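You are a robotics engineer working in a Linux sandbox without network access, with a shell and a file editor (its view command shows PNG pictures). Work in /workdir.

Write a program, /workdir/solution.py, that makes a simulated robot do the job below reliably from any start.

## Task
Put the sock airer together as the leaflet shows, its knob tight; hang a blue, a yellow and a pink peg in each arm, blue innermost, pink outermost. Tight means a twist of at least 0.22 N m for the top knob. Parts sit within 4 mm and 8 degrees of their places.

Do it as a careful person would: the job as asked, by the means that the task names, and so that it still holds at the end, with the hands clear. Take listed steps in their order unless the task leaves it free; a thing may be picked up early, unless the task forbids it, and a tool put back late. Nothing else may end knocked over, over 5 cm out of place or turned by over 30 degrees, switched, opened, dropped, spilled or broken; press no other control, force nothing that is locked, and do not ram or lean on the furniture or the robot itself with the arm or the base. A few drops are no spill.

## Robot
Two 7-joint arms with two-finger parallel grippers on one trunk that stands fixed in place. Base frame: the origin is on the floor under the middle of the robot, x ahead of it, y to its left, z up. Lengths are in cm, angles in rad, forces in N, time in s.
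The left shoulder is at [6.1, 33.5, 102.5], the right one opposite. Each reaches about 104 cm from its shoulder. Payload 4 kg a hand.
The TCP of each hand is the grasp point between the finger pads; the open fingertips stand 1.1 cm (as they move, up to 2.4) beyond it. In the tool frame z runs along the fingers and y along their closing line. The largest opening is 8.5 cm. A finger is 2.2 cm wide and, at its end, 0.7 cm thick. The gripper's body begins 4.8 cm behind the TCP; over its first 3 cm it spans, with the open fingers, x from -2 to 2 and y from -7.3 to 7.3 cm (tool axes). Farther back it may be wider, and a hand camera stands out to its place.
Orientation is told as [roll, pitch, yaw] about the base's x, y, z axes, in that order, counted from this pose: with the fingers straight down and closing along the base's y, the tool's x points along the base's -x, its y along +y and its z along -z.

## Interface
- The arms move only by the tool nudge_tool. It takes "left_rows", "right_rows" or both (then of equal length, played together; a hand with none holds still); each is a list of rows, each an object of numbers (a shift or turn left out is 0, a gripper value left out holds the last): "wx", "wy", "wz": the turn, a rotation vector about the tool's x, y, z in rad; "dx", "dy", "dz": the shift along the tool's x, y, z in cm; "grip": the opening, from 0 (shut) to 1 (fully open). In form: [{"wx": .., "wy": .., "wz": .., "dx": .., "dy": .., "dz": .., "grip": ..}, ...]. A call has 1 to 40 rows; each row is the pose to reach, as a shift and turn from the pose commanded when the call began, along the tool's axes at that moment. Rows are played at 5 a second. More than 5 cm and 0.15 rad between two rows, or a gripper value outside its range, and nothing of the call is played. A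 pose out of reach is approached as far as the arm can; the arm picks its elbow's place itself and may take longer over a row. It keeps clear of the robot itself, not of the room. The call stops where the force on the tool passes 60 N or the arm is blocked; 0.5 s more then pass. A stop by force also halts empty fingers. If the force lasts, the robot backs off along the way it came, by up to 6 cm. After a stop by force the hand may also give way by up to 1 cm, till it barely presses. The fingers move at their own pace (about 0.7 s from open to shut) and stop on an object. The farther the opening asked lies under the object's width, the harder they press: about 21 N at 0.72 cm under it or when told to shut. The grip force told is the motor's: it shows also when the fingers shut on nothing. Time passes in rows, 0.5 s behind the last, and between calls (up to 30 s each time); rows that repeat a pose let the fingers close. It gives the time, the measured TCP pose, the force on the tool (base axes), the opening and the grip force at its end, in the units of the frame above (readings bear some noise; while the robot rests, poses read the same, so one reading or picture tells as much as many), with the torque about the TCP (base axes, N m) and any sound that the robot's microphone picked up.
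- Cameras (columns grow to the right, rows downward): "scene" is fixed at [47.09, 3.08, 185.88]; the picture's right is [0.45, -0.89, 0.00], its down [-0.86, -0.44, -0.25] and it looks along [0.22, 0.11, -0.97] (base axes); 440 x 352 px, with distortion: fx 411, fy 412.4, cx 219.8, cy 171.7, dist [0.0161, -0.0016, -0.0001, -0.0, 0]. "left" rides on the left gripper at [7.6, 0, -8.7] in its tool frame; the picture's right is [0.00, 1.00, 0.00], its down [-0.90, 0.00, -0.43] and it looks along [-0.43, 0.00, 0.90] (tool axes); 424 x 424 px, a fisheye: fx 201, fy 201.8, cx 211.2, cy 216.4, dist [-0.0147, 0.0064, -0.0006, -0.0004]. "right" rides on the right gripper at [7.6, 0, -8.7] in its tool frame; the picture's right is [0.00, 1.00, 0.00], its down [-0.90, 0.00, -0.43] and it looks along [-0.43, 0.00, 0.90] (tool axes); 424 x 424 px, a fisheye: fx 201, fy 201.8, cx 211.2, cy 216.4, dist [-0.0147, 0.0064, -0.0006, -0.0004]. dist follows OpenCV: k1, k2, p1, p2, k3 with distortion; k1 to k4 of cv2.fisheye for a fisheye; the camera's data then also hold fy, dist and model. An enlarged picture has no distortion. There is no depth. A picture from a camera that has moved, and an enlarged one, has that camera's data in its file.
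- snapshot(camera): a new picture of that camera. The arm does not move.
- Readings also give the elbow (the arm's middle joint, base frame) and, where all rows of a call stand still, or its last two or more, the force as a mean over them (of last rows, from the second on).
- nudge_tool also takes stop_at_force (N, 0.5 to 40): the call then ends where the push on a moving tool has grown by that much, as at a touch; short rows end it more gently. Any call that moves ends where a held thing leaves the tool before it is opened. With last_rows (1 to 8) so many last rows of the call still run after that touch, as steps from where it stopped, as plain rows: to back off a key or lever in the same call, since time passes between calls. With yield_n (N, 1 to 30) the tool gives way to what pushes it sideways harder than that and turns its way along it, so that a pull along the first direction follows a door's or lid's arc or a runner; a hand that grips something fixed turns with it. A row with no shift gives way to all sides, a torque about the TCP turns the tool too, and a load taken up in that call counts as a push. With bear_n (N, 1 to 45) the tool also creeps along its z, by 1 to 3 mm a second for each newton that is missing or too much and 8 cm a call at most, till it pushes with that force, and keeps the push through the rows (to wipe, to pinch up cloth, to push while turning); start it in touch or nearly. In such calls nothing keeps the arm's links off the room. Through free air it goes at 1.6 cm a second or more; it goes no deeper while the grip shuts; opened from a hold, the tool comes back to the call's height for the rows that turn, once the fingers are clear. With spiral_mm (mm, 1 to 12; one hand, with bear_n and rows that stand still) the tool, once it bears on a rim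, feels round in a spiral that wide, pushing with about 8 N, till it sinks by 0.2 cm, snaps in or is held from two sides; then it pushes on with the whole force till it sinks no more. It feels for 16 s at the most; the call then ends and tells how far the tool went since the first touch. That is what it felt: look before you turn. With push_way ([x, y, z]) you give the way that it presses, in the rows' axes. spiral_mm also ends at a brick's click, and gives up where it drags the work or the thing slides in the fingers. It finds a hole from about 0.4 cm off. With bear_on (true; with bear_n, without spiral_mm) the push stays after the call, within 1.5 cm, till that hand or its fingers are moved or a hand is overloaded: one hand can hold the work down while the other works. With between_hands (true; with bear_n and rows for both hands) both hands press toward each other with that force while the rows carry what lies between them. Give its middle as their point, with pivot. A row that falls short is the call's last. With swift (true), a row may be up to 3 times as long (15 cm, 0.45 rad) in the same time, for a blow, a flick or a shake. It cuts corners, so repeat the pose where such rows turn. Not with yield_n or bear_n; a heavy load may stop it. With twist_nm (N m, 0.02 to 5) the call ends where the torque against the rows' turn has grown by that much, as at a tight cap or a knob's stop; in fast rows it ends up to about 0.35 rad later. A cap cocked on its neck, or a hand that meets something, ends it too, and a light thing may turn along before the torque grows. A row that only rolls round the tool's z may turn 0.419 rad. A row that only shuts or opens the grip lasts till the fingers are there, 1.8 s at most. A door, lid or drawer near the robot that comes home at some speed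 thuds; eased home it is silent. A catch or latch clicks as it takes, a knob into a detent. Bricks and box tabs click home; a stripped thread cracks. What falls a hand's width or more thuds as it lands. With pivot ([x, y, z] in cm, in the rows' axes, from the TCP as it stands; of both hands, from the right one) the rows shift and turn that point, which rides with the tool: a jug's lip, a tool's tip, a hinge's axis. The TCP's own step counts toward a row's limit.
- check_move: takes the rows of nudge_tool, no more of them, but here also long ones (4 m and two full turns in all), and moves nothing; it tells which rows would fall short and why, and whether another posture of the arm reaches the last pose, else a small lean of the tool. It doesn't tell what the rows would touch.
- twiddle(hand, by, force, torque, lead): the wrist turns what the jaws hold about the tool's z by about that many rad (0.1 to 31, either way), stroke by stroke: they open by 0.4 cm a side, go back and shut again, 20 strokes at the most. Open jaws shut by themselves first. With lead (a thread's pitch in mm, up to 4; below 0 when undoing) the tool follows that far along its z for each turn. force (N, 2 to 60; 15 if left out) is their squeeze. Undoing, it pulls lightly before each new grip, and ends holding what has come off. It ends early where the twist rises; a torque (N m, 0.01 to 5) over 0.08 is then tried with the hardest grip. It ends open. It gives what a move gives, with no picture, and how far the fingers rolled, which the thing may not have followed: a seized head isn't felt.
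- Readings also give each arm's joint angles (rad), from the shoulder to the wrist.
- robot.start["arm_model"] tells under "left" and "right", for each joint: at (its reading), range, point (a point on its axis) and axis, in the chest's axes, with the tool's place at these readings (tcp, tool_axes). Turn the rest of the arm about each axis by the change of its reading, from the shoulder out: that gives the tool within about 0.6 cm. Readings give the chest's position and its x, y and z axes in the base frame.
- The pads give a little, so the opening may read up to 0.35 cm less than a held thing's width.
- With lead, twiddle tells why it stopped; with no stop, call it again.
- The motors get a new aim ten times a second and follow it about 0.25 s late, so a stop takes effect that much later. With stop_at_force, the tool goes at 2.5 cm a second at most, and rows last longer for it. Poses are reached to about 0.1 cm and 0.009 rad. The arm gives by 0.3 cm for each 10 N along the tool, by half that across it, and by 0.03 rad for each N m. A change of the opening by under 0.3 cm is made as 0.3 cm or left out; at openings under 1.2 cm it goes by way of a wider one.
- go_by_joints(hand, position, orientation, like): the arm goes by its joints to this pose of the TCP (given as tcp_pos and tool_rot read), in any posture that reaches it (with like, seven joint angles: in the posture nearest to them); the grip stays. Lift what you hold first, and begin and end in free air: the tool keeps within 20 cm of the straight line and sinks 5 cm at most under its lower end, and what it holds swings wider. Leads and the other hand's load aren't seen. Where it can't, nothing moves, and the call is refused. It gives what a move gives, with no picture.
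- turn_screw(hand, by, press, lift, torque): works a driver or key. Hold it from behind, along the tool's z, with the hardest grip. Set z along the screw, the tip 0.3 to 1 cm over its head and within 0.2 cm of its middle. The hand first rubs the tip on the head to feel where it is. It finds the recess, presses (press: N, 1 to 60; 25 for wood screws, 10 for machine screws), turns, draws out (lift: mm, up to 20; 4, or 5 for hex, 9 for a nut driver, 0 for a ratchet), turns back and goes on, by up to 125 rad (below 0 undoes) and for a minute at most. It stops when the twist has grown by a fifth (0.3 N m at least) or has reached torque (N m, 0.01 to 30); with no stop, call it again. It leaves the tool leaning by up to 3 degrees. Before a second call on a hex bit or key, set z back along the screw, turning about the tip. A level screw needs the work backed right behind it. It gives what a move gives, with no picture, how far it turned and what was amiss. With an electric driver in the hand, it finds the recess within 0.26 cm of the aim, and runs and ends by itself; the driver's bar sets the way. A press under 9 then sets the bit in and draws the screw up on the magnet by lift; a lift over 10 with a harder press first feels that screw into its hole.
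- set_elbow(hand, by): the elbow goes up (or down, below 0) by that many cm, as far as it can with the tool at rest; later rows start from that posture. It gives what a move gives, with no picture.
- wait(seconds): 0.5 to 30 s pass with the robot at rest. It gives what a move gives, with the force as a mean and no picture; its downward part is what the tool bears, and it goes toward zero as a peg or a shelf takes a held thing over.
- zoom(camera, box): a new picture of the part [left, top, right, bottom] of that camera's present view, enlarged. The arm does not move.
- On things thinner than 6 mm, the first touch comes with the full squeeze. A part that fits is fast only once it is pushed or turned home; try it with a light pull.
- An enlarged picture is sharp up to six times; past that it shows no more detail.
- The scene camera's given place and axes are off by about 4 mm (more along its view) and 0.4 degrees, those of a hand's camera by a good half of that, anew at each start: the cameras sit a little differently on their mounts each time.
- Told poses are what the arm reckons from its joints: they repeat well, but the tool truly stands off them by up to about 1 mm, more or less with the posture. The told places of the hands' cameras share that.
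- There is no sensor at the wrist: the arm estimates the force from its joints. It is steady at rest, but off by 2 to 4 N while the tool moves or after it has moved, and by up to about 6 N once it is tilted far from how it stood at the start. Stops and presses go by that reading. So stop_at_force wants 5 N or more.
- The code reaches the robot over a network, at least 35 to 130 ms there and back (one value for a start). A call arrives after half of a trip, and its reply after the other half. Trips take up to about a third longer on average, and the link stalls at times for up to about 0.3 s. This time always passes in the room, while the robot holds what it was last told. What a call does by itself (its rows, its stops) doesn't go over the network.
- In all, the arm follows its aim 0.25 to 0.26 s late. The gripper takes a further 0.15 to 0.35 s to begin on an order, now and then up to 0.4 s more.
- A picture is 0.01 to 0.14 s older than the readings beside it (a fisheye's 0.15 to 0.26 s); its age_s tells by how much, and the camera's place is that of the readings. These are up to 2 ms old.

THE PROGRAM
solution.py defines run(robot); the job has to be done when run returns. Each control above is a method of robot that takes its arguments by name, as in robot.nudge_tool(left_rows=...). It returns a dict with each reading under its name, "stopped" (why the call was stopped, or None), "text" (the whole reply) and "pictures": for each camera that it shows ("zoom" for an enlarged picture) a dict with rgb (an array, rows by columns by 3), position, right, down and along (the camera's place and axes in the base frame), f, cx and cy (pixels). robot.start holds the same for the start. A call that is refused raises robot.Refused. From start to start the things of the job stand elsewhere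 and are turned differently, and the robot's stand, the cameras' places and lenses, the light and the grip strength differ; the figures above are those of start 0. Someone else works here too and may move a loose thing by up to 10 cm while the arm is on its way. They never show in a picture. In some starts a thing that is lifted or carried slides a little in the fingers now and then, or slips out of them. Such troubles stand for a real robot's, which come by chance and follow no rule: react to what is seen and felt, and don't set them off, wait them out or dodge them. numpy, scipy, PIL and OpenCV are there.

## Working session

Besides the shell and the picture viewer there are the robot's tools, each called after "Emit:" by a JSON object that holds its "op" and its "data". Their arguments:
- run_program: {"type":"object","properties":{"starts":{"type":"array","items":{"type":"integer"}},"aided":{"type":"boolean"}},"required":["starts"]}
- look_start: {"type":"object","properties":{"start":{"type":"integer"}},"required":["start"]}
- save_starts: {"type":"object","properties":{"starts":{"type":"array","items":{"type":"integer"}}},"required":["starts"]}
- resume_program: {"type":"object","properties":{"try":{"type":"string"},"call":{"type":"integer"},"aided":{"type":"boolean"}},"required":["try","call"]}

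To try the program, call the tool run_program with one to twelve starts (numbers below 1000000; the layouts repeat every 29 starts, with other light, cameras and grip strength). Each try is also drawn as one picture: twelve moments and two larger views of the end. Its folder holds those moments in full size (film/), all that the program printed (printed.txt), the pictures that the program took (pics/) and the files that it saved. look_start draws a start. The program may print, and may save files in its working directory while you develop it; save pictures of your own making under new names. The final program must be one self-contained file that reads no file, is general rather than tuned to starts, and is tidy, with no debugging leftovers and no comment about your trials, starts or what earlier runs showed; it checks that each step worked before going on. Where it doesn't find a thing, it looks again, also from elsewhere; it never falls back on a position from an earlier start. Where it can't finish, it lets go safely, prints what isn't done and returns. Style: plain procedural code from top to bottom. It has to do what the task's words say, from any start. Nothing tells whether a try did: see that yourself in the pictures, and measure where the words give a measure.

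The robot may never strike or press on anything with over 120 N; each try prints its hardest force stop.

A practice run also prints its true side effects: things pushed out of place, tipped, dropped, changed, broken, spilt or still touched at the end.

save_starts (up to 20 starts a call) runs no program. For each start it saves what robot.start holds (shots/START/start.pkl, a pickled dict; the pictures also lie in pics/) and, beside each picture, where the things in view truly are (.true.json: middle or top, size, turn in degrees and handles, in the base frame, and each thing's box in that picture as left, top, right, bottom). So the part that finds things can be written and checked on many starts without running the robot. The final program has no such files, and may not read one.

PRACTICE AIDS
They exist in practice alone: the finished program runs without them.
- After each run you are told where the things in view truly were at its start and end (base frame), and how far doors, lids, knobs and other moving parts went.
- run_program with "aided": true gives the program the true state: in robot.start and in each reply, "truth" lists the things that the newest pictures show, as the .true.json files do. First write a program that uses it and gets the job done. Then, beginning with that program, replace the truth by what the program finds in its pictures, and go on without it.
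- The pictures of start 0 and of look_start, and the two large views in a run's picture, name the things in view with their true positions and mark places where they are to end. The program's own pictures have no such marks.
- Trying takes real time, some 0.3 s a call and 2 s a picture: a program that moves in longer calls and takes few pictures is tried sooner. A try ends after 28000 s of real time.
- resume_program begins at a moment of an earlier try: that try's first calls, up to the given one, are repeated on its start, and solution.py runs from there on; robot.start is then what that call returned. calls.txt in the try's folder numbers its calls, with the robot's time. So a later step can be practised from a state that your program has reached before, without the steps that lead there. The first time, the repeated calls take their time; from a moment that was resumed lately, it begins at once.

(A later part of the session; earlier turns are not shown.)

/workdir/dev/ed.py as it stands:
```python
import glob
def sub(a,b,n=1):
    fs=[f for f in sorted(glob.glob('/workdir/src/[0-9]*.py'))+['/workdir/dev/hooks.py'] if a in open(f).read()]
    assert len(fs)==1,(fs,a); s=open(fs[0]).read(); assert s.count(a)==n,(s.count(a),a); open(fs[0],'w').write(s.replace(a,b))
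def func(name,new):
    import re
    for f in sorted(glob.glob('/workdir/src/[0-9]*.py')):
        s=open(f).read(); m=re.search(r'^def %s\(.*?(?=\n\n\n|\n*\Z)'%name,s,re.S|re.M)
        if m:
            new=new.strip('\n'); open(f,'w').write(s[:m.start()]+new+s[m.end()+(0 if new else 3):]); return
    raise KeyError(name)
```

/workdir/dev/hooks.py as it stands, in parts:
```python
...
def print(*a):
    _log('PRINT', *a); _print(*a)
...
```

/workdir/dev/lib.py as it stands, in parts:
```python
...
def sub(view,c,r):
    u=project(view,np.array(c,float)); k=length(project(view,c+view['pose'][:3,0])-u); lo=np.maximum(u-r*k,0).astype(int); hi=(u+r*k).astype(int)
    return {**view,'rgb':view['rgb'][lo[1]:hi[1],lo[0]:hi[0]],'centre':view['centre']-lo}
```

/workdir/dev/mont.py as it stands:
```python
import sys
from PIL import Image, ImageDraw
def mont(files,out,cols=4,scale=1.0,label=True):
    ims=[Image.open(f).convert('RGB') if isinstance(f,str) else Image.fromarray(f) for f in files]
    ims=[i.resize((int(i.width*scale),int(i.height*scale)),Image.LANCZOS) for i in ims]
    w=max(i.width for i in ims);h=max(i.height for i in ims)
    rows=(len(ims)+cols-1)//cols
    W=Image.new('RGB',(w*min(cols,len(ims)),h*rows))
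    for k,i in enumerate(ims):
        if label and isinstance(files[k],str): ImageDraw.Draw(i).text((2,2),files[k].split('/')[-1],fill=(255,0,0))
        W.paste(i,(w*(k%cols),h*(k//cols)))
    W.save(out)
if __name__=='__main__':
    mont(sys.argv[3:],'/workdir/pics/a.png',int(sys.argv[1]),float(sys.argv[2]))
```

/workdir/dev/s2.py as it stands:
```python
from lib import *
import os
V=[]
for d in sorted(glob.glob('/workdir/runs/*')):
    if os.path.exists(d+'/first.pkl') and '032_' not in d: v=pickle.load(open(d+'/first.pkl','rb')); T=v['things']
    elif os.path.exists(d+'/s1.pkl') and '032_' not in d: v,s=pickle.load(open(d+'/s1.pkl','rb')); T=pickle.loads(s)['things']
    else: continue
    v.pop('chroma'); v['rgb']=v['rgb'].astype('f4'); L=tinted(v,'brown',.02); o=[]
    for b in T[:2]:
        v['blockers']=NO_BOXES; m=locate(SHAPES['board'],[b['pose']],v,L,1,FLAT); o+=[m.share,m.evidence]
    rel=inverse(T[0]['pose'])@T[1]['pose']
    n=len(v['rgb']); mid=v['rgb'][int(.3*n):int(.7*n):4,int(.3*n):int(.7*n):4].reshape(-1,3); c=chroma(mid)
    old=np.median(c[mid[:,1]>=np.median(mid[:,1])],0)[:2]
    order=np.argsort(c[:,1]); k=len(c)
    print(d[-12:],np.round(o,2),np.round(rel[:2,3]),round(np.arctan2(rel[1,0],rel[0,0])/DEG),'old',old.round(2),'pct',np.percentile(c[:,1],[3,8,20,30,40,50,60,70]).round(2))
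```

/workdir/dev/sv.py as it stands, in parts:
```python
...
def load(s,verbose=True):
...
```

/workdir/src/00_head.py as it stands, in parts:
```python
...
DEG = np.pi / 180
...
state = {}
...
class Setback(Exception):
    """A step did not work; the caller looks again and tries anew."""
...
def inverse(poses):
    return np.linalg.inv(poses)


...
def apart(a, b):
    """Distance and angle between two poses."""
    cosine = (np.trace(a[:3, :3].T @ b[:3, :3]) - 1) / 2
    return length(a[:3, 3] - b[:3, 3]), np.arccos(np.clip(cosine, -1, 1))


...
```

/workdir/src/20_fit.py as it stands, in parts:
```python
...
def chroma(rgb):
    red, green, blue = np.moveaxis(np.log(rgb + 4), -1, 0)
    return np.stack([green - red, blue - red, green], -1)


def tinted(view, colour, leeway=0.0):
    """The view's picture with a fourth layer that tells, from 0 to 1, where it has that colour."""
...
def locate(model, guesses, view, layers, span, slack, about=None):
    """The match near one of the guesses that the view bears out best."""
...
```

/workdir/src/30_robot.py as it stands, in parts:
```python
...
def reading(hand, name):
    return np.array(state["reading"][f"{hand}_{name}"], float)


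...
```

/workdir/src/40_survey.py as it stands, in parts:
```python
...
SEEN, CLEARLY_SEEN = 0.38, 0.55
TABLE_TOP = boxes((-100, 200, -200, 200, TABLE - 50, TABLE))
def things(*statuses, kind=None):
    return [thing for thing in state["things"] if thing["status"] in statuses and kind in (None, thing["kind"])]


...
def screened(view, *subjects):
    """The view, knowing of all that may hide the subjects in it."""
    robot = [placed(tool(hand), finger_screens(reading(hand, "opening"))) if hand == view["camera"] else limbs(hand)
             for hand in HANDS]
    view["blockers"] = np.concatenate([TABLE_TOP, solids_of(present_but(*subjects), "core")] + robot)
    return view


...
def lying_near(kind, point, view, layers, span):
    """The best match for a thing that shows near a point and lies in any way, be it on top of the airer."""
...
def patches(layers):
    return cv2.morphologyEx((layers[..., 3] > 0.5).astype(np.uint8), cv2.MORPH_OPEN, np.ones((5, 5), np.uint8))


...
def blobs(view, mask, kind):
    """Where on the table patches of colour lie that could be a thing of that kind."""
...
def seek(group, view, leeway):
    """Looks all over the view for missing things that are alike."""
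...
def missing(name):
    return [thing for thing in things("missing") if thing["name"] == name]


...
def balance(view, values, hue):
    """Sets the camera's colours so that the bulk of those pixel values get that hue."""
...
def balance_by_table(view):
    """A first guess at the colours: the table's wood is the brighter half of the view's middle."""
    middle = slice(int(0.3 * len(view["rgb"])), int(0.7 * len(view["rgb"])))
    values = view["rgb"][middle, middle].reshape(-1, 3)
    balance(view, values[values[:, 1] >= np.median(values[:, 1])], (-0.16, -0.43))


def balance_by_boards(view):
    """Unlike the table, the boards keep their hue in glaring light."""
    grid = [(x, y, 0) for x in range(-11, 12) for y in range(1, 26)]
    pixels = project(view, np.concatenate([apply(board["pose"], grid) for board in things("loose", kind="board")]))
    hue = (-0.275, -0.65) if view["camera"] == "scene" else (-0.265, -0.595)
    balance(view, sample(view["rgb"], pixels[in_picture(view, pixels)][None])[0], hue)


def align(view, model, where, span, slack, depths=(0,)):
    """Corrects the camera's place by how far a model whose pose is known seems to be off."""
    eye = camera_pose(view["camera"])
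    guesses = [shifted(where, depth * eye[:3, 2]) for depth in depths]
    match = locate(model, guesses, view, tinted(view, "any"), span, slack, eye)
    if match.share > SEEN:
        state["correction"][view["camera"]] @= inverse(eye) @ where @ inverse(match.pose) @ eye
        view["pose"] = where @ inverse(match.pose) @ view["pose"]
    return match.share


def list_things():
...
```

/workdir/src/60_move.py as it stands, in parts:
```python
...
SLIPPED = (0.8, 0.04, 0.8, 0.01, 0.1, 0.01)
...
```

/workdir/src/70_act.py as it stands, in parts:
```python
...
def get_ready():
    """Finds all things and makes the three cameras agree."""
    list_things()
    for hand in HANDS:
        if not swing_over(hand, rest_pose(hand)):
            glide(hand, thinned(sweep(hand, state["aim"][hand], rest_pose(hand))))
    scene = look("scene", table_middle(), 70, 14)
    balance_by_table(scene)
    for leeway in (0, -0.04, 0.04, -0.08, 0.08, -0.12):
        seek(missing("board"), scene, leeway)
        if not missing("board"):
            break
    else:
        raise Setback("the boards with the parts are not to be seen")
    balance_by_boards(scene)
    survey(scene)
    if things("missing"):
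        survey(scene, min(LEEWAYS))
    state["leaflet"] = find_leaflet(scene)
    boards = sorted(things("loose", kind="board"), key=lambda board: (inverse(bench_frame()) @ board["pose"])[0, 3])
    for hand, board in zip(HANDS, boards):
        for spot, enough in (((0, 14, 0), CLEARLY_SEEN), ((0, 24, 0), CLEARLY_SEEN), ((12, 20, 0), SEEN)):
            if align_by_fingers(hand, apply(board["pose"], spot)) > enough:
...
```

```bash
cd /workdir && cat src/60_move.py; grep -n "def bench_frame" -A14 src/*.py; grep -n "def table_middle" -A10 src/*.py; grep -n "^def look" -A45 src/30_robot.py
```

```text
# ---------------------------------------------------------------- moving about

HEIGHTS = (0, 82, 88, 94, 100, 106, 112)


def body_of(hand):
    """A gripper and its load as boxes in the tool's frame."""
    load = state["load"][hand]
    carried = placed(load["hold"], SHAPES[load["part"]["kind"]]["solids"]) if load else NO_BOXES
    return np.r_[hand_solids(reading(hand, "opening")), carried]


def cheapest_path(hand, paths, onward=0):
    """Of several paths, that which is short, easy on the arm, clear of everything and safe for a load, and its cost.

    onward tells for how many poses the tool will go on as high and as near the table's edge as it ends.
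    """
    other = OTHER[hand]
    body, solids = body_of(hand), np.r_[obstacles(), limbs(other)[:2], placed(tool(other), body_of(other))]

    def costs(path):
        room = gaps(placed(path, body), solids, 2.5).reshape(len(path), -1).min(1)
        risk = 0.3 * exposure(path) + 0.001 * (path[:, 2, 3] - TABLE) if state["load"][hand] else 0
        return 0.02 + 0.1 * (2.5 - room) ** 3 + 10 * (room < 0) + 0.02 * np.minimum(strain(hand, path), 100) + risk

    path, each = min(((path, costs(np.array(path))) for path in paths),
                     key=lambda pair: pair[1].sum() + onward * pair[1][-1])
    return path, each.sum()


def ways_out(hand, start, height, afar):
    """Paths that back off along the tool and rise to a height; a load that goes afar may first go aside, and sink."""
    offsets = [-back * start[:3, 2] for back in (0, 7, 14)]
    if afar:
        asides = (0, 20, -20) if start[2, 3] > height + 3 > TABLE else (0,)
        offsets += [bench_frame()[:3, :3] @ (aside, inward, 1.5) for aside in asides for inward in (5, 9, 14)]
    paths = []
    for offset in offsets:
        bend = drawn_in(hand, shifted(start, offset))
        top = drawn_in(hand, shifted(bend, Z * max(height - bend[2, 3], -30 * (length(offset) > 20))))
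        paths.append([start] + steps(start, bend, 1) + steps(bend, top, 1))
    return paths


def route(hand, goal, heights):
    """The three legs, out, across and in, of the best way to a pose."""
    start, best, least = state["aim"][hand], None, np.inf
    afar = bool(state["load"][hand]) and apart(start, goal)[0] > 15
    for height in heights:
        (up, first), (down, last) = (cheapest_path(hand, ways_out(hand, end, height, afar), 30 * afar)
                                     for end in (start, goal))
        if first + last < least:
            across, middle = cheapest_path(hand, [sweep(hand, up[-1], down[-1], way) for way in (False, True)])
            if first + middle + last < least:
                best, least = (up, across, down[::-1]), first + middle + last
    return best


def travel_by_joints(hand, goal):
    """Rises, swings over and comes down again; tells whether that worked."""
    up, _, down = route(hand, goal, HEIGHTS[-1:])
    follow(hand, thinned(up))
    across = tool(hand)[2, 3] > 100 and swing_over(hand, down[0])
    if not across and tool(hand)[2, 3] > 100 and swing_over(hand, shifted(rest_pose(hand, 45 * DEG), 6 * Z)):
        across = swing_over(hand, down[0])
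    return across and follow(hand, down[:1] + thinned(down))


def travel_by_rows(hand, goal):
    up, across, down = route(hand, goal, HEIGHTS)
    rows = sum((thinned(leg) + leg[-1:] for leg in (up, across, down) if len(leg) > 3 or leg is across), [])
    within_reach = np.isfinite(strain(hand, np.array(across)))
    return within_reach[within_reach[:15].argmax():].all() and follow(hand, rows)


def travel(hand, goal):
    """Takes the tool to a pose; an arm that is contorted, or can't follow the way there, goes by its joints."""
    ways = (travel_by_joints, travel_by_rows) if is_contorted(hand) else (travel_by_rows, travel_by_joints)
    if not any(way(hand, goal) for way in ways):
        raise Setback(f"the {hand} hand did not get where it was sent")
    slide(hand, goal)


def settle(hand, goal):
    """Goes a short way to a pose, and corrects the aim until the readings agree with it."""
    slide(hand, goal, 1.2)
    for _ in range(2):
        distance, angle = apart(goal, tool(hand))
        if distance > 0.03 or angle > 0.004:
            follow(hand, [state["aim"][hand] @ inverse(tool(hand)) @ goal] * 3)


def withdraw(hand, distance, step=1.1):
    """Takes a hand slowly up, or back along the tool, whichever keeps it clearer of the things round it."""
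    start = state["aim"][hand]
    ends = [drawn_in(hand, shifted(start, distance * unit(share * Z - (1 - share) * start[:3, 2])))
            for share in (0, 0.5, 1)]
    glide(hand, cheapest_path(hand, [steps(start, end, step) for end in ends])[0])


def park(hand, outward=85 * DEG):
    if apart(rest_pose(hand, outward), tool(hand))[0] > 2:
        travel(hand, rest_pose(hand, outward))


# ---------------------------------------------------------------- looking closely

ON_MOUNT = (0.3, 0.3, 0.3, 0.005, 0.005, 0.005)
IN_FINGERS = (0.2, 0.04, 0.2, 0.005, 0.1, 0.005)
SLIPPED = (0.8, 0.04, 0.8, 0.01, 0.1, 0.01)
OFFERED = (0.4, 0.3, 0.4, 0.05, 0.1, 0.05)
ROLLED = (0.1, 0.1, 0.1, 0.1, 0.01, 0.003)
BUILT = (0.5, 0.5, 0.06, 0.015, 0.015, 0.08)
IN_SEAT = (0.08, 0.08, 0.5, 0.02, 0.02, 0.08)
HANGING = (0.08, 0.08, 0.5, 0.09, 0.09, 0.08)


def close_up(hand, thing, wider=0.0):
    """A view by the hand's camera that just holds a thing, or is wider by an angle."""
    eye, solids = camera_pose(hand)[:3, 3], solids_of([thing])
    rays = unit(corners(grown(solids, 1.0)).reshape(-1, 3) - eye)
    outermost = rays[(rays @ rays.mean(0)).argmin()]
    centre = unit(outermost + rays[(rays @ outermost).argmin()])
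    angle = max(0.9 * np.arccos((rays @ centre).min()), 3.8 / length(corners(solids) - eye).min())
    return look(hand, eye + centre, np.tan(min(angle + wider, 0.75)))


def overlook(hand, point, leeway=0.0):
    """Surveys the table round a point with a hand's camera."""
    park(OTHER[hand])
    travel(hand, viewpoint(hand, point - 9 * turn(Z * heading_of(hand, point)) @ X))
    grip(hand, FULL_OPENING)
    survey(look(hand, point, 25, 16), leeway)


def align_by_fingers(hand, point):
    """Finds how the hand's camera sits on its mount, from the open fingers; gives the share of them that it saw."""
    park(OTHER[hand])
    grip(hand, FULL_OPENING)
    travel(hand, viewpoint(hand, point))
    balance_by_boards(look(hand, point, 25, 8))
    view = look(hand, apply(tool(hand), -Z), 6.3, 31.7)
    return align(view, SHAPES["fingers"], tool(hand), 1.0, ON_MOUNT, np.arange(-1.2, 1.3, 0.3))


def measure_loose(hand, part):
    if not find_again(part, close_up(hand, part)) and not find_again(part, close_up(hand, part, 0.2), True):
        part["status"] = "missing"
        raise Setback(f"the {part['name']} is not where it was")


def note_hold(part, match):
    if match.share > SEEN:
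        holder = holder_of(part)
        part["pose"], state["load"][holder]["hold"] = match.pose, inverse(tool(holder)) @ match.pose


def measure_load(hand, part, may_swing=True):
    """Finds with a hand's camera how a part sits in the fingers; the more it has slid, the clearer that must be."""
    holder, model, before = holder_of(part), SHAPES[part["kind"]], part["pose"]
    pads = tool(holder) @ pose((fingertip(state["load"][holder]["width"]) - 0.7) * Z)
    view = screened(close_up(hand, part), part)
    slack, layers = IN_FINGERS if hand == holder else OFFERED, layers_for(part, view)
    match = rated(model, fit(model, before, view, before, slack, pads, (6, 4, 2.5, 2)), view, layers)
    moved = locate(model, [before], view, layers, 0.7, slack, pads)
    if moved.share > match.share + 0.035 and moved.evidence > match.evidence + 0.3:
        match = moved
    if may_swing and match.share < CLEARLY_SEEN:
        view = screened(close_up(hand, part, 0.2), part)
        guesses = [turned_about(pads, Y * swing, before) for swing in np.linspace(-1.5, 1.5, 31)]
        swung = locate(model, guesses, view, tinted(view, part["colour"], 0.06), 2.0, SLIPPED, pads)
        old, new = (rated(model, one.pose, view, layers_for(part, view)) for one in (match, swung))
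        if new.share > max(old.share, match.share) + 0.12 and new.evidence > max(old.evidence, match.evidence) + 1.4:
            match = new
    note_hold(part, match)


def measure_tenon(hand, arm):
    """The pads leave an arm rolled as it lay; its tenon, where the camera sees it, tells by how much."""
    root = arm["pose"] @ pose(TENON * X)
    if apply(inverse(root), camera_pose(hand)[:3, 3])[0] < -2.5:
        view = screened(look(hand, apply(root, -0.5 * Z), 5.0), arm)
        view.update(rgb=view["rgb"][100:300, 100:300].copy(), centre=view["centre"] - 100)
        guesses = [turned_about(root, X * roll, arm["pose"]) for roll in (0, -0.07, 0.07)]
        match = locate(SHAPES["arm"], guesses, view, tinted(view, "mint", 0.1), 0.2, ROLLED, root)
        if apart(match.pose, arm["pose"])[1] < 0.16:
            note_hold(arm, match)


def not_found(part, surely=False):
    """A fitted part that isn't seen or felt in its place is a setback; the third time in a row it counts as gone."""
    part["misses"] += 1
    if surely or part["misses"] > 2:
        lose(part)
    raise Setback(f"the {part['name']} is not in its place")


def host_shape(seat):
    """The shape that tells where a seat is, and the things that it is made of."""
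    host = seat["host"]["part"]
    return (SHAPES["hub on post"], [host, host["host"]]) if host["kind"] == "hub" else (SHAPES[host["kind"]], [host])


def measure_host(hand, seat):
    """Measures the part that has the seat."""
    model, pieces = host_shape(seat)
    host, slender = pieces[0], pieces[0]["kind"] == "post"
    if slender:
        measure_host(hand, seat["host"])
    yaw = np.arctan2(host["pose"][1, 0], host["pose"][0, 0])
    guess = pose([*host["pose"][:2, 3], seat["host"]["height"]], turn(Z * yaw))
    view = screened(close_up(hand, host), *pieces)
    match = locate(model, [guess], view, layers_for(host, view), 0.2 if slender else 1.0, BUILT, guess)
    if match.share < SEEN:
        not_found(host)
    host["misses"] = 0
    relocate(host, match.pose)


def height_in_seat(hand, part, seat):
    """How far a part that has been let go stands above its place; infinite where it isn't seen there."""
    measure_host(hand, seat["host"] if part["kind"] == "hub" else seat)
    kind, home = part["kind"], seat_pose(seat)
    view = screened(close_up(hand, part), part)
    yaws = np.arange(0, 60, 15) * DEG if kind == "knob" else [0]
    guesses = [home @ pose(rise * Z) @ spin(yaw) for rise in np.arange(0, ENTRY[kind], 0.5) for yaw in yaws]
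    slack, about = (HANGING, home @ pose(MOUTH[kind])) if kind == "peg" else (IN_SEAT, home)
    match = locate(SHAPES[kind], guesses, view, layers_for(part, view), 0.4, slack, about)
    return max(apply(inverse(home), match.pose[:3, 3])[2], 0) if match.share > SEEN else np.inf


src/50_plan.py:106:def bench_frame():
src/50_plan.py-107-    """Midway between the two racks, with x along them and y away from the robot."""
src/50_plan.py-108-    first, second = (thing["pose"] for thing in state["things"] if thing["kind"] == "board")
src/50_plan.py-109-    return blend(first, second, 0.5)
src/50_plan.py-110-
src/50_plan.py-111-
src/50_plan.py-112-def exposure(poses):
src/50_plan.py-113-    """How likely a part that slips out of the fingers at these poses is to go over the table's edge."""
src/50_plan.py-114-    places = apply(inverse(bench_frame()), poses[..., :3, 3])
src/50_plan.py-115-    return np.clip(1 - (places[..., 1] + 6) / (4 + 0.5 * np.abs(places[..., 2])), 0, 1) ** 2
src/50_plan.py-116-
src/50_plan.py-117-
src/50_plan.py-118-def crowding(hands, solids):
src/50_plan.py-119-    """A cost for how near each of several sets of the hand's boxes comes to the solids."""
src/50_plan.py-120-    margins = np.array([0, 0, 0.1, 0.15] * 2 + [0.5] * 6)
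src/30_robot.py:276:def table_middle():
src/30_robot.py-277-    eye = camera_pose("scene")
src/30_robot.py-278-    return eye[:3, 3] + eye[:3, 2] * (TABLE - eye[2, 3]) / eye[2, 2]
src/30_robot.py-279-
src/30_robot.py-280-
src/30_robot.py-281-def rest_pose(hand, outward=85 * DEG):
src/30_robot.py-282-    heading = heading_of(hand, table_middle()) + SIDE[hand] * outward
src/30_robot.py-283-    return facing(SHOULDER[hand] + turn(Z * heading) @ (38, 0, 4), heading)
src/30_robot.py-284-
src/30_robot.py-285-
src/30_robot.py-286-def viewpoint(hand, point):
199:def look(camera, centre, radius, scale=None):
200-    """A view round a point, from one enlargement.
201-
202-    With a scale, in pixels to the cm, it is put together from several, and faces straight down where it can.
203-    """
204-    size = 400 if scale is None else int(2 * radius * scale)
205-    eye = camera_pose(camera)
206-    sight = centre - eye[:3, 3]
207-    along = -Z if scale and unit(sight)[2] < -0.75 else unit(sight)
208-    tilt = pose(rotation=turn(turn_onto(Z, along @ eye[:3, :3])))
209-    f = size / (2 * radius) * (sight @ along)
210-    view = {"pose": eye @ tilt, "f": f, "centre": np.zeros(2), "camera": camera, "point": centre,
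211-            "blockers": NO_BOXES}
212-    view["centre"] = size / 2 - project(view, centre)
213-    to_rays = tilt[:3, :3] @ inverse(np.c_[f * X, f * Y, [*view["centre"], 1]])
214-    canvas = np.full((size, size, 3), (150, 125, 95), np.float32)
215-    cuts = np.linspace(0, size, int(np.ceil(size / 400)) + 1).astype(int)
216-    tiles = list(itertools.product(zip(cuts, cuts[1:]), repeat=2)) if size > 400 else []
217-    for count, (columns, rows) in enumerate([((0, size), (0, size))] + tiles):
218-        fresh = enlargement(camera, to_rays, columns, rows)
219-        seen, patch = np.isfinite(fresh[..., 0]), canvas[slice(*rows), slice(*columns)]
220-        patch[seen] = sharpened(patch[seen], fresh[seen]) if count else fresh[seen]
221-    view["rgb"] = cv2.GaussianBlur(canvas, (0, 0), 0.7) * state["gains"][camera]
222-    return view
223-
224-
225-def wake(robot):
226-    state.clear()
227-    state.update(robot=robot, reading=robot.start, lens={}, mount={}, correction={}, gains={})
228-    state.update(aim={hand: tool(hand) for hand in HANDS}, load=dict.fromkeys(HANDS), tried=[])
229-    for camera in ("scene",) + HANDS:
230-        picture = robot.start["pictures"].get(camera) or call("snapshot", camera=camera)["pictures"][camera]
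231-        base = np.eye(4) if camera == "scene" else tool(camera)
232-        state["lens"][camera] = picture
233-        state["mount"][camera] = inverse(base) @ told_pose(picture)
234-        state["correction"][camera] = np.eye(4)
235-        state["gains"][camera] = np.ones(3, np.float32)
236-
237-
238-def facing(position, heading, lean=0.0):
239-    """A tool pose with the camera on the side of heading, and the fingers leaning that way."""
240-    return pose(position, turn(Z * (heading + np.pi)) @ turn(Y * lean) @ DOWN)
241-
242-
243-def heading_of(hand, point):
244-    return np.arctan2(point[1] - SHOULDER[hand][1], point[0] - SHOULDER[hand][0])
```

```bash
cd /workdir/dev && OMP_NUM_THREADS=1 OPENBLAS_NUM_THREADS=1 python s2.py
```

```text
036_start126 [ 0.73 75.35  0.67 81.66] [-62.   1.] 0 old [-0.13 -0.41] pct [-0.77 -0.7  -0.54 -0.46 -0.43 -0.4  -0.33 -0.22]
036_start202 [ 0.67 73.47  0.7  78.35] [-61.   3.] -4 old [-0.16 -0.43] pct [-0.8  -0.77 -0.71 -0.54 -0.5  -0.47 -0.44 -0.41]
036_start210 [  0.78 102.63   0.73 111.15] [-63.   5.] -5 old [-0.16 -0.43] pct [-0.85 -0.8  -0.7  -0.54 -0.5  -0.47 -0.45 -0.41]
036_start216 [  0.81  86.15   0.79 111.74] [-62.   1.] 1 old [-0.16 -0.43] pct [-0.75 -0.7  -0.54 -0.47 -0.45 -0.43 -0.41 -0.26]
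036_start218 [  0.73  87.41   0.8  106.94] [-61.  -4.] -2 old [-0.16 -0.43] pct [-0.74 -0.71 -0.63 -0.5  -0.48 -0.46 -0.43 -0.4 ]
036_start235 [ 0.41 18.02  0.66 61.82] [-62.  34.] 178 old [-0.12 -0.39] pct [-0.94 -0.89 -0.64 -0.49 -0.43 -0.39 -0.34 -0.29]
036_start237 [  0.84 104.11   0.86 118.83] [-65.   1.] -10 old [-0.07 -0.34] pct [-0.91 -0.87 -0.74 -0.55 -0.44 -0.39 -0.34 -0.31]
036_start251 [ 0.46 36.88  0.75 98.22] [63. -4.] -2 old [-0.1  -0.38] pct [-0.82 -0.77 -0.68 -0.49 -0.43 -0.39 -0.34 -0.28]
037_start123 [  0.74  80.33   0.77 101.73] [-63.   5.] -5 old [-0.14 -0.4 ] pct [-0.72 -0.68 -0.62 -0.46 -0.43 -0.42 -0.39 -0.37]
037_start126 [  0.76  83.1    0.74 100.81] [-62.   1.] 0 old [-0.15 -0.43] pct [-0.76 -0.7  -0.53 -0.47 -0.45 -0.43 -0.39 -0.23]
037_start132 [ 0.63 56.66  0.57 55.36] [62. -3.] -5 old [-0.14 -0.4 ] pct [-0.69 -0.66 -0.6  -0.45 -0.42 -0.41 -0.39 -0.37]
037_start133 [ 0.69 70.52  0.71 82.37] [-61.   3.] 10 old [-0.1  -0.33] pct [-0.72 -0.68 -0.6  -0.41 -0.38 -0.36 -0.33 -0.31]
037_start134 [  0.79  88.86   0.79 103.4 ] [-63.  -3.] -2 old [-0.13 -0.37] pct [-0.72 -0.66 -0.47 -0.4  -0.38 -0.36 -0.3  -0.12]
037_start136 [ 0.71 73.95  0.76 99.82] [-60.  -4.] 2 old [-0.14 -0.37] pct [-0.71 -0.67 -0.61 -0.45 -0.42 -0.41 -0.39 -0.37]
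037_start139 [  0.74  94.69   0.79 123.6 ] [-64.  -2.] -8 old [-0.15 -0.39] pct [-0.74 -0.7  -0.6  -0.44 -0.41 -0.39 -0.34 -0.13]
037_start140 [ 0.68 98.03  0.67 77.36] [65. -0.] 0 old [-0.15 -0.4 ] pct [-0.72 -0.67 -0.5  -0.47 -0.45 -0.43 -0.42 -0.39]
037_start141 [  0.73  69.92   0.77 104.4 ] [-62.  -0.] 1 old [-0.15 -0.4 ] pct [-0.73 -0.68 -0.5  -0.43 -0.41 -0.39 -0.33 -0.16]
037_start210 [  0.77 101.43   0.72 109.56] [-63.   5.] -5 old [-0.1  -0.31] pct [-0.72 -0.67 -0.57 -0.41 -0.37 -0.35 -0.32 -0.29]
037_start235 [ 0.48 22.55  0.67 82.82] [-63.  -0.] 2 old [-0.09 -0.3 ] pct [-0.73 -0.68 -0.46 -0.37 -0.33 -0.29 -0.23 -0.13]
037_start237 [  0.84 103.61   0.84 112.97] [-65.   1.] -10 old [-0.03 -0.24] pct [-0.74 -0.7  -0.62 -0.43 -0.36 -0.31 -0.24 -0.18]
048_start300 [ 0.71 78.3   0.72 80.97] [-62.   1.] 0 old [-0.14 -0.39] pct [-0.69 -0.66 -0.6  -0.44 -0.42 -0.41 -0.39 -0.38]
048_start301 [ 0.76 82.92  0.71 87.2 ] [62. -0.] 3 old [-0.14 -0.4 ] pct [-0.72 -0.67 -0.6  -0.47 -0.45 -0.43 -0.41 -0.39]
048_start302 [  0.77  77.85   0.84 121.44] [-62.   1.] -1 old [-0.07 -0.31] pct [-0.73 -0.68 -0.57 -0.42 -0.36 -0.33 -0.3  -0.27]
048_start303 [ 0.78 82.04  0.69 86.09] [-62.   1.] 1 old [-0.14 -0.4 ] pct [-0.71 -0.66 -0.49 -0.44 -0.42 -0.4  -0.37 -0.16]
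048_start304 [  0.75 103.67   0.7   99.5 ] [-61.   4.] 9 old [-0.13 -0.35] pct [-0.76 -0.71 -0.63 -0.43 -0.4  -0.38 -0.36 -0.32]
048_start305 [  0.68  73.04   0.8  108.42] [-61.  -4.] -2 old [-0.15 -0.41] pct [-0.72 -0.68 -0.6  -0.45 -0.43 -0.41 -0.4  -0.38]
048_start306 [ 0.7  73.11  0.74 89.05] [62. -3.] -5 old [-0.14 -0.38] pct [-0.69 -0.65 -0.59 -0.42 -0.4  -0.39 -0.37 -0.35]
048_start307 [ 0.76 96.03  0.59 75.86] [-61.   3.] 10 old [-0.16 -0.42] pct [-0.75 -0.7  -0.49 -0.45 -0.43 -0.42 -0.38 -0.2 ]
048_start308 [ 0.54 47.    0.63 65.21] [63.  6.] 2 old [-0.06 -0.32] pct [-0.75 -0.7  -0.47 -0.38 -0.33 -0.29 -0.22 -0.12]
048_start309 [ 0.79 94.34  0.75 94.97] [-63.  -3.] 2 old [-0.15 -0.39] pct [-0.7  -0.66 -0.6  -0.45 -0.43 -0.42 -0.4  -0.38]
048_start310 [  0.74  94.8    0.74 114.07] [-60.  -3.] 1 old [-0.13 -0.37] pct [-0.75 -0.71 -0.64 -0.47 -0.43 -0.41 -0.39 -0.35]
048_start311 [ 0.73 91.7   0.3  -5.55] [  6. 101.] 177 old [-0.14 -0.35] pct [-0.7  -0.66 -0.51 -0.44 -0.41 -0.39 -0.36 -0.34]
```

```bash
cd /workdir && cp -r src dev/src_048 && cat > /tmp/e.py <<'EOF'
import sys; sys.path.insert(0,'dev')
from ed import *
func('balance_by_table','')
sub('''def align(view, model''','''def side_by_side(first, second):
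    """Whether two matches can be the boards."""
    offset = inverse(first.pose) @ second.pose
    seen = min(first.share, second.share) > SEEN
    return seen and abs(offset[0, 3]) > 35 and abs(offset[1, 3]) < 20 and offset[0, 0] > np.cos(30 * DEG)


def find_boards(view):
    """Finds the boards; for a first guess at the colours, they have the warmest hue in the view's middle."""
    middle = slice(int(0.3 * len(view["rgb"])), int(0.7 * len(view["rgb"])), 4)
    values = view["rgb"][middle, middle].reshape(-1, 3)
    balance(view, values[chroma(values)[:, 1].argsort()[:len(values) // 6]], (-0.28, -0.67))
    matches = []
    for leeway in (0, -0.04, 0.04, -0.08, 0.08, 0.12):
        layers = tinted(view, "brown", leeway)
        matches += [lying_near("board", point, screened(view), layers, span)
                    for point, span in blobs(view, patches(layers), "board")]
        pairs = [pair for pair in itertools.combinations(matches, 2) if side_by_side(*pair)]
        if pairs:
            best = max(pairs, key=lambda pair: pair[0].evidence + pair[1].evidence)
            for board, match in zip(missing("board"), best):
                board.update(pose=match.pose, status="loose")
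            return
    raise Setback("the boards with the parts are not to be seen")


def align(view, model''')
sub('''    balance_by_table(scene)
    for leeway in (0, -0.04, 0.04, -0.08, 0.08, -0.12):
        seek(missing("board"), scene, leeway)
        if not missing("board"):
            break
    else:
        raise Setback("the boards with the parts are not to be seen")
''','''    find_boards(scene)
''')
EOF
python /tmp/e.py && cat > dev/s4.py <<'EOF'
import lib
from lib import *
import os
rng=np.random.default_rng(int(sys.argv[1]))
def scr(view,*a): view['blockers']=TABLE_TOP; return view
lib.screened=scr
_t=lib.tinted; LW=[]
def tt(v,c,l=0): LW.append(l); return _t(v,c,l)
lib.tinted=tt
for d in sorted(glob.glob('/workdir/runs/*'))[int(sys.argv[1])%2::2]:
    if os.path.exists(d+'/first.pkl') and '032_' not in d: v=pickle.load(open(d+'/first.pkl','rb')); T=v['things']
    elif os.path.exists(d+'/s1.pkl') and '032_' not in d: v,s=pickle.load(open(d+'/s1.pkl','rb')); T=pickle.loads(s)['things']
    else: continue
    v.pop('chroma'); cast=np.exp(rng.normal(size=3)*.06).astype('f4'); v['rgb']=v['rgb'].astype('f4')*cast
    state['gains']={'scene':cast.copy()}; list_things(); LW.clear(); t=time.time()
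    try: find_boards(v)
    except Setback: print(d[-12:],'NOT FOUND'); continue
    g=np.log(state['gains']['scene']); g1=(g-g[1])[::2]; balance_by_boards(v); g=np.log(state['gains']['scene'])
    print(d[-12:],len(LW),g1.round(2),(g-g[1])[::2].round(2),[np.round(min(apart(b['pose'],o['pose']) for o in T[:2]),2) for b in things('loose')],'%.0fs'%(time.time()-t))
EOF
cd dev; export OMP_NUM_THREADS=1 OPENBLAS_NUM_THREADS=1; python s4.py 0 > /tmp/a0 & python s4.py 1 > /tmp/a1; wait; sort /tmp/a0 /tmp/a1
```

```text
036_start126 1 [-0.01  0.01] [-0.01 -0.01] [array([0., 0.]), array([0., 0.])] 19s
036_start202 1 [-0.08  0.01] [-0.08  0.03] [array([0.05, 0.  ]), array([0.04, 0.  ])] 9s
036_start210 1 [-0.07  0.06] [-0.07  0.07] [array([0.03, 0.  ]), array([0.2, 0. ])] 9s
036_start216 1 [-0.01  0.02] [-0.01  0.04] [array([0.17, 0.  ]), array([0.02, 0.  ])] 8s
036_start218 1 [-0.03  0.01] [-0.03  0.03] [array([0.02, 0.  ]), array([0.57, 0.01])] 9s
036_start235 1 [-0.15  0.08] [-0.15  0.09] [array([0.01, 0.  ]), array([30.34,  3.14])] 8s
036_start237 1 [-0.14  0.07] [-0.12  0.05] [array([0.02, 0.  ]), array([0., 0.])] 9s
036_start251 1 [-0.06  0.04] [-0.05  0.02] [array([0.27, 0.  ]), array([4.06, 0.  ])] 9s
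037_start123 1 [-0.01 -0.  ] [-0.  0.] [array([0.02, 0.01]), array([0.07, 0.  ])] 9s
037_start126 1 [-0.01  0.02] [-0.  0.] [array([0.01, 0.  ]), array([0.21, 0.  ])] 24s
037_start132 1 [-0.   -0.02] [-0. -0.] [array([0.01, 0.  ]), array([0.55, 0.  ])] 8s
037_start133 1 [-0.  0.] [-0.  0.] [array([0.59, 0.01]), array([0.02, 0.  ])] 9s
037_start134 1 [ 0.   -0.01] [-0.  0.] [array([0.01, 0.  ]), array([0.53, 0.  ])] 8s
037_start136 1 [-0. -0.] [-0.  0.] [array([0.22, 0.01]), array([0.01, 0.  ])] 9s
037_start139 1 [-0.01  0.02] [-0.  0.] [array([0.43, 0.  ]), array([0.28, 0.  ])] 9s
037_start140 1 [-0.01 -0.  ] [-0.    0.01] [array([0.33, 0.  ]), array([0.27, 0.  ])] 17s
037_start141 1 [-0.  0.] [-0.  0.] [array([0.64, 0.  ]), array([0.59, 0.  ])] 13s
037_start210 1 [-0. -0.] [-0.  0.] [array([0.02, 0.  ]), array([0.19, 0.  ])] 9s
037_start235 1 [-0.01 -0.  ] [-0.  0.] [array([2.23, 0.  ]), array([0., 0.])] 8s
037_start237 1 [-0.02  0.01] [-0.01  0.  ] [array([0.05, 0.  ]), array([0.01, 0.  ])] 8s
048_start300 1 [-0.   -0.01] [-0.  0.] [array([0.02, 0.  ]), array([0.01, 0.  ])] 8s
048_start301 1 [ 0. -0.] [-0.  0.] [array([0.05, 0.  ]), array([0.03, 0.  ])] 7s
048_start302 1 [-0.  0.] [-0.  0.] [array([0.06, 0.  ]), array([0.02, 0.  ])] 7s
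048_start303 1 [ 0.   -0.01] [-0.  0.] [array([0.06, 0.  ]), array([0.06, 0.  ])] 14s
048_start304 1 [-0.01  0.03] [-0.    0.01] [array([0.01, 0.  ]), array([0.03, 0.  ])] 9s
048_start305 1 [-0.01  0.  ] [-0.  0.] [array([0.06, 0.  ]), array([0.04, 0.  ])] 8s
048_start306 1 [ 0.   -0.01] [-0.  0.] [array([0.26, 0.  ]), array([0.03, 0.  ])] 8s
048_start307 1 [-0.01  0.02] [-0.  0.] [array([0.06, 0.01]), array([0.24, 0.  ])] 16s
048_start308 1 [-0.    0.02] [-0.  0.] [array([0.34, 0.  ]), array([0.94, 0.  ])] 8s
048_start309 1 [ 0.   -0.01] [-0.  0.] [array([0.02, 0.  ]), array([0.07, 0.  ])] 7s
048_start310 1 [-0.02  0.02] [-0.  0.] [array([0.01, 0.  ]), array([0.02, 0.  ])] 9s
048_start311 1 [-0.   -0.02] [-0.01 -0.01] [array([63.98,  0.08]), array([0., 0.])] 7s
```

```bash
cd /workdir && cat > /tmp/e.py <<'EOF'
import sys; sys.path.insert(0,'dev')
from ed import *
sub('''OFFERED = (''','''COCKED = (0.8, 0.2, 0.8, 0.15, 0.1, 0.15)
OFFERED = (''')
sub('''        swung = locate(model, guesses, view, tinted(view, part["colour"], 0.06), 2.0, SLIPPED, pads)
''','''        slack = COCKED if reading(holder, "opening") > state["load"][holder]["width"] + 0.07 else SLIPPED
        swung = locate(model, guesses, view, tinted(view, part["colour"], 0.06), 2.0, slack, pads)
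''')
EOF
python /tmp/e.py; grep -n "PRINT\|STEP" runs/048_start303/log.txt | sed -n 14,40p; grep -n "PRINT" runs/048_start310/log.txt runs/048_start300/log.txt runs/048_start307/log.txt
```

```text
322: 512   1029 STEP 13 yellow peg 3 real 2108 cpu 175
350: 546   1080 STEP 14 yellow peg 2 real 2211 cpu 180
374: 574   1128 STEP 15 yellow peg 1 real 2309 cpu 184
398: 604   1179 STEP 16 pink peg 4 real 2412 cpu 188
432: 643   1238 STEP 17 pink peg 3 real 2543 cpu 192
456: 673   1285 STEP 18 pink peg 2 real 2641 cpu 197
462: 683   1303 PRINT Trying again: the pink peg left the left hand.
464: 711   1309 STEP 19 pink peg 2 real 2706 cpu 211
493: 748   1380 PRINT Trying again: the pink peg is not in its place.
495: 778   1391 STEP 20 pink peg 2 real 2878 cpu 227
500: 786   1416 PRINT Trying again: the pink peg is not in its place.
502: 815   1427 STEP 21 pink peg 2 real 2942 cpu 240
509: 827   1465 STEP 22 pink peg 1 real 2994 cpu 241
535: 860   1525 PRINT The sock airer is complete.
runs/048_start310/log.txt:18:  70    138 PRINT Trying again: the left hand did not get where it was sent.
runs/048_start310/log.txt:407: 622   1205 PRINT Trying again: the pink peg left the left hand.
runs/048_start310/log.txt:588: 918   1691 PRINT The sock airer is complete.
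runs/048_start300/log.txt:187: 339    632 PRINT Trying again: the arm has to be taken anew.
runs/048_start300/log.txt:541: 872   1653 PRINT Trying again: the pink peg left the left hand.
runs/048_start300/log.txt:628:1024   1890 PRINT The sock airer is complete.
runs/048_start307/log.txt:90: 164    262 PRINT Trying again: the post has to be taken anew.
runs/048_start307/log.txt:574: 850   1534 PRINT The sock airer is complete.
```

```bash
cd /workdir && dev/lg 048_start303 456 510 190; dev/lg 048_start310 10 22 330
```

```text
 456 945 v118 host left q0.69 e20.1 arm#18 [71.74 10.17 89.31] y-60.7 t0.2
 457 945 v119 load left q0.71 e4.7 blue peg#7 [70.83 4.21 95.04] y-61.8 t1.8
 457 945 moved in hand [-0.01 -0.01 -0.02] [0.07 1.79 -0.04] op 1.4
 460 949 v120 load left q0.70 e4.7 blue peg#7 [70.86 11.7 95.06] y-60.7 t0.2
 464 955 press None left [0.02 -0.05 5.52] F [-0.9 -1. 2.3] off seat [-0.03 -0.01 4.55]
 465 955 v121 load left q0.70 e4.7 blue peg#7 [70.83 11.72 93.66] y-60.8 t0.5
 466 957 way blue peg left cost 1.4 g0 at [-0.98 0.02 1.31] z [0.5 0. -0.87] y [0. 1. 0.] hold 0.3
 469 960 v122 host left q0.68 e19.8 arm#18 [71.74 10.13 89.31] y-60.8 t0.2
 470 960 v123 load left q0.72 e4.9 blue peg#7 [70.78 4.22 95.01] y-60.7 t0.3
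 473 964 v124 load left q0.74 e5.2 blue peg#7 [70.82 11.71 94.97] y-61.1 t0.4
 477 971 press None left [-0.01 -0.08 4.81] F [1.1 -0.8 3.3] off seat [-0.09 -0.07 3.82]
 478 971 v125 load left q0.73 e4.6 blue peg#7 [70.82 11.54 92.91] y-61.1 t1.6
 479 978 press None left [0.2 -0.18 1.71] F [-0.6 1. 2.8] off seat [0.14 -0.28 -0.04]
 480 978 v126 load left q0.54 e1.5 blue peg#7 [71.07 11.32 89.07] y-61.0 t2.3
 483 981 v127 host left q0.78 e10.5 arm#18 [71.79 10.16 89.32] y-61.0 t0.4
 484 981 v128 seated left q0.66 e2.3 blue peg#7 [70.95 11.7 89.25] y-62.1 t2.1
 484 981 rise 0.14
 484 981 STEP 12 yellow peg 4 real 2021 cpu 171
 484 981 way yellow peg left cost 0.7 g9 at [0. 0. 1.26] z [0. 0. -1.] y [-0. -1. -0.] hold 0.2
 488 992 v129 loose left q0.69 e3.1 yellow peg#12 [58.12 -3. 75.89] y-89.9 t0.1
 492 1000 press None left [-0.03 0. 0.01] F [0.2 0.8 2.7] 
 493 1000 v130 loose left q0.68 e3.3 yellow peg#12 [58.11 -2.93 75.9] y-89.8 t0.1
 496 1004 v131 load left q0.60 e2.9 yellow peg#12 [58.13 -3.01 78.66] y-89.7 t0.3
 496 1004 way yellow peg left cost 0.4 g0 at [0.05 -0.01 1.27] z [-0.01 -0. -1.] y [-0. -1. 0.] hold 0.2
 499 1011 v132 host left q0.76 e22.7 arm#20 [60.92 13.3 89.31] y-151.0 t0.2
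 500 1011 v133 load left q0.65 e3.4 yellow peg#12 [61.86 8.16 95.01] y29.0 t0.3
 503 1015 v134 load left q0.63 e3.3 yellow peg#12 [59.43 12.45 94.96] y29.0 t0.4
 505 1019 press None left [-0.01 -0.05 5.21] F [-0.1 -0.1 1.] off seat [-0. -0.05 4.16]
 506 1019 v135 load left q0.58 e2.5 yellow peg#12 [59.48 12.44 93.16] y29.1 t1.7
 506 1019 moved in hand [0.13 0. 0.13] [-0.01 -1.56 0.] op 1.4
 507 1026 press None left [-0.2 -0.14 1.77] F [-1.2 -0.3 4.5] off seat [-0.09 -0.13 -0.06]
 508 1026 v136 load left q0.50 e1.3 yellow peg#12 [59.25 12.27 89.02] y28.9 t1.9
```

```bash
cd /workdir && cat dev/lg; dev/lg 048_start303 711 827 190; sed -n 10,19p runs/048_start310/log.txt | cut -c1-400
```

```text
#!/bin/bash
# lg run from to
sed -E 's/nudge_tool (left|right) stopped in row ([0-9]+) \([a-z ]+\): /row \2 /; s/the force on the tool changed by as much as was asked.*tool got/FORCE/; s/ +/ /g; s/\[ /[/g; s/ \]/]/g' runs/$1/log.txt | awk -v a=$2 -v b=$3 '$1>=a && $1<=b' | grep -v "FORCE None" | awk '/moved in hand/{s=$0; gsub(/[][]/," ",s); n=split(s,f," "); if (f[6]^2+f[7]^2+f[8]^2<0.015 && f[9]^2+f[10]^2+f[11]^2<2.3) next} {print}' | cut -c1-${4:-190}
 711 1309 survey s195 scene cpu 11 missing []
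 711 1309 STEP 19 pink peg 2 real 2706 cpu 211
 711 1309 way pink peg left cost 2.2 g4 at [-0.98 0. 1.32] z [0.5 0. -0.87] y [0. 1. 0.] hold 0.4
 715 1332 v196 loose left q0.66 e3.3 pink peg#13 [59.35 42.09 75.9] y-89.3 t0.1
 719 1339 press None left [-0.08 -0.06 0.01] F [0.4 0. 2.1] 
 720 1339 v197 loose left q0.73 e4.1 pink peg#13 [59.33 41.97 75.9] y-89.4 t0.1
 723 1344 v198 load left q0.68 e4.4 pink peg#13 [59.27 41.99 78.69] y-89.2 t1.6
 723 1344 moved in hand [-0.04 0.01 0.] [-0.04 1.54 0.02] op 1.4
 723 1344 way pink peg left cost 1.6 g0 at [-1.21 -0.01 1.31] z [0.53 -0. -0.85] y [-0. 1. -0.] hold 0.4
 726 1351 v199 host left q0.60 e8.3 arm#18 [71.73 10.09 89.3] y-61.6 t0.0
 727 1351 v200 load left q0.69 e4.5 pink peg#13 [75.48 3.52 94.92] y-61.7 t0.4
 727 1351 moved in hand [0.09 -0.02 0.09] [0.04 0.21 -0.03] op 1.4
 731 1358 press None left [0.04 -0.14 5.09] F [0.3 -0.7 3.9] off seat [0.08 -0.12 3.96]
 732 1358 v201 load left q0.70 e4.2 pink peg#13 [74.35 5.32 93.04] y-61.3 t2.8
 732 1358 moved in hand [0.07 0. -0.] [-0.03 -2.3 0.02] op 1.4
 733 1363 press None left [0.1 0.05 4.1] F [1.4 -1.9 3.8] off seat [0.18 -0.04 2.45]
 734 1363 v202 load left q0.66 e3.3 pink peg#13 [74.54 5.26 91.57] y-61.2 t5.3
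 734 1363 moved in hand [0.01 -0. 0.01] [0. -1.55 -0.] op 1.4
 737 1370 press None left [-0.19 -0.14 1.45] F [2.9 -4.3 5.9] off seat [0.04 -0.27 -0.31]
 738 1370 v203 load left q0.43 e0.8 pink peg#13 [74.34 5.15 88.76] y-61.4 t2.4
 741 1375 v204 host left q0.52 e4.5 arm#18 [71.3 10.94 89.29] y-61.5 t0.0
 742 1375 v205 seated left q0.33 e0.1 pink peg#13 [73.77 6.37 89.97] y-61.4 t1.8
 742 1375 rise inf
 746 1380 v206 host left q0.45 e2.0 arm#18 [71.32 10.85 89.3] y-61.5 t0.0
 747 1380 v207 host left q0.44 e1.9 arm#18 [71.31 10.87 89.3] y-61.3 t0.0
 748 1380 v208 seated left q0.34 e0.1 pink peg#13 [73.8 6.3 89.92] y-61.0 t0.6
 748 1380 rise inf
 748 1380 PRINT Trying again: the pink peg is not in its place.
 778 1391 survey s209 scene cpu 9 missing []
 778 1391 STEP 20 pink peg 2 real 2878 cpu 227
 784 1416 v210 host left q0.64 e13.9 arm#18 [71.49 10.57 89.3] y-61.2 t0.0
 785 1416 v211 host left q0.70 e16.7 arm#18 [71.89 9.85 89.3] y-61.1 t0.0
 786 1416 v212 seated left q0.35 e0.1 pink peg#13 [74.38 5.39 89.15] y-60.2 t0.8
 786 1416 rise inf
 786 1416 PRINT Trying again: the pink peg is not in its place.
 815 1427 survey s213 scene cpu 10 missing []
 815 1427 STEP 21 pink peg 2 real 2942 cpu 240
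 818 1449 v214 host left q0.46 e3.4 arm#18 [71.59 10.35 89.3] y-61.4 t0.0
 819 1449 v215 host left q0.48 e3.2 arm#18 [71.6 10.34 89.3] y-61.4 t0.0
 820 1449 v216 seated left q0.63 e2.3 pink peg#13 [74.07 5.81 89.36] y-61.2 t2.7
 820 1449 rise 0.26
 826 1462 press None left [0.11 -0.02 1.29] F [-1.9 -0.3 3.7] 
 827 1465 TAMP 0.11
 827 1465 STEP 22 pink peg 1 real 2994 cpu 241
 827 1465 way pink peg left cost 2.6 g4 at [-0.98 0. 1.32] z [0.5 0. -0.87] y [0. 1. 0.] hold 0.4
  54     88 way foot left cost 1.0  g19 at [-0.48  0.    4.91] z [ 0.26  0.   -0.97] y [-0. -1. -0.] hold 0.0
  60    118   v4 loose left q0.87 e25.8 foot#2 [77.77 24.07 74.6 ] y-44.8 t0.0
  60    118 way foot left cost 0.9  g19 at [-0.48  0.    4.91] z [ 0.26  0.   -0.97] y [-0. -1. -0.] hold 0.0
  63    122   v5 loose left q0.88 e24.3 foot#2 [77.79 24.04 74.6 ] y-43.5 t0.0
  65    127   press None left [ 0.06 -0.06 -0.01] F [-0.6 -0.4  1.5] 
  66    127   v6 loose left q0.77 e20.2 foot#2 [77.77 24.04 74.6 ] y-43.5 t0.0
  68    134   SHORT left [65.55 23.12 76.95] [66.03 23.01 77.85] angle 0.02 [-0.29  1.04 -0.66  1.31  0.41  0.85  1.04] [58.22  0.83  0.7   1.47] clock: 133.6 left_tcp_pos: [66.03, 23.01, 77.85] left_tool_rot: [-0.01, 0.267, 1.78] left_force: [2.4, -0.6, 6.7] left_wrist_torque: [0.04, -0.19, 0.4] left_opening: 3.25 left_gripper_force: 30.0 left
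  70    138   SHORT left [66.05 23.01 81.88] [65.59 23.07 80.96] angle 0.02 [-0.3   0.99 -0.68  1.3   0.38  0.91  1.05] [58.35  0.9   0.74  1.46] clock: 137.7 left_tcp_pos: [65.59, 23.07, 80.96] left_tool_rot: [-0.005, 0.267, 1.772] left_force: [1.0, -0.1, 0.2] left_mean force: [0.79, -0.25, 0.03] left_wrist_torque: [0.24, -0.02, 0.03] left_ope
  70    138 PRINT Trying again: the left hand did not get where it was sent.
  99    148 survey s7 scene cpu 23 missing []
```

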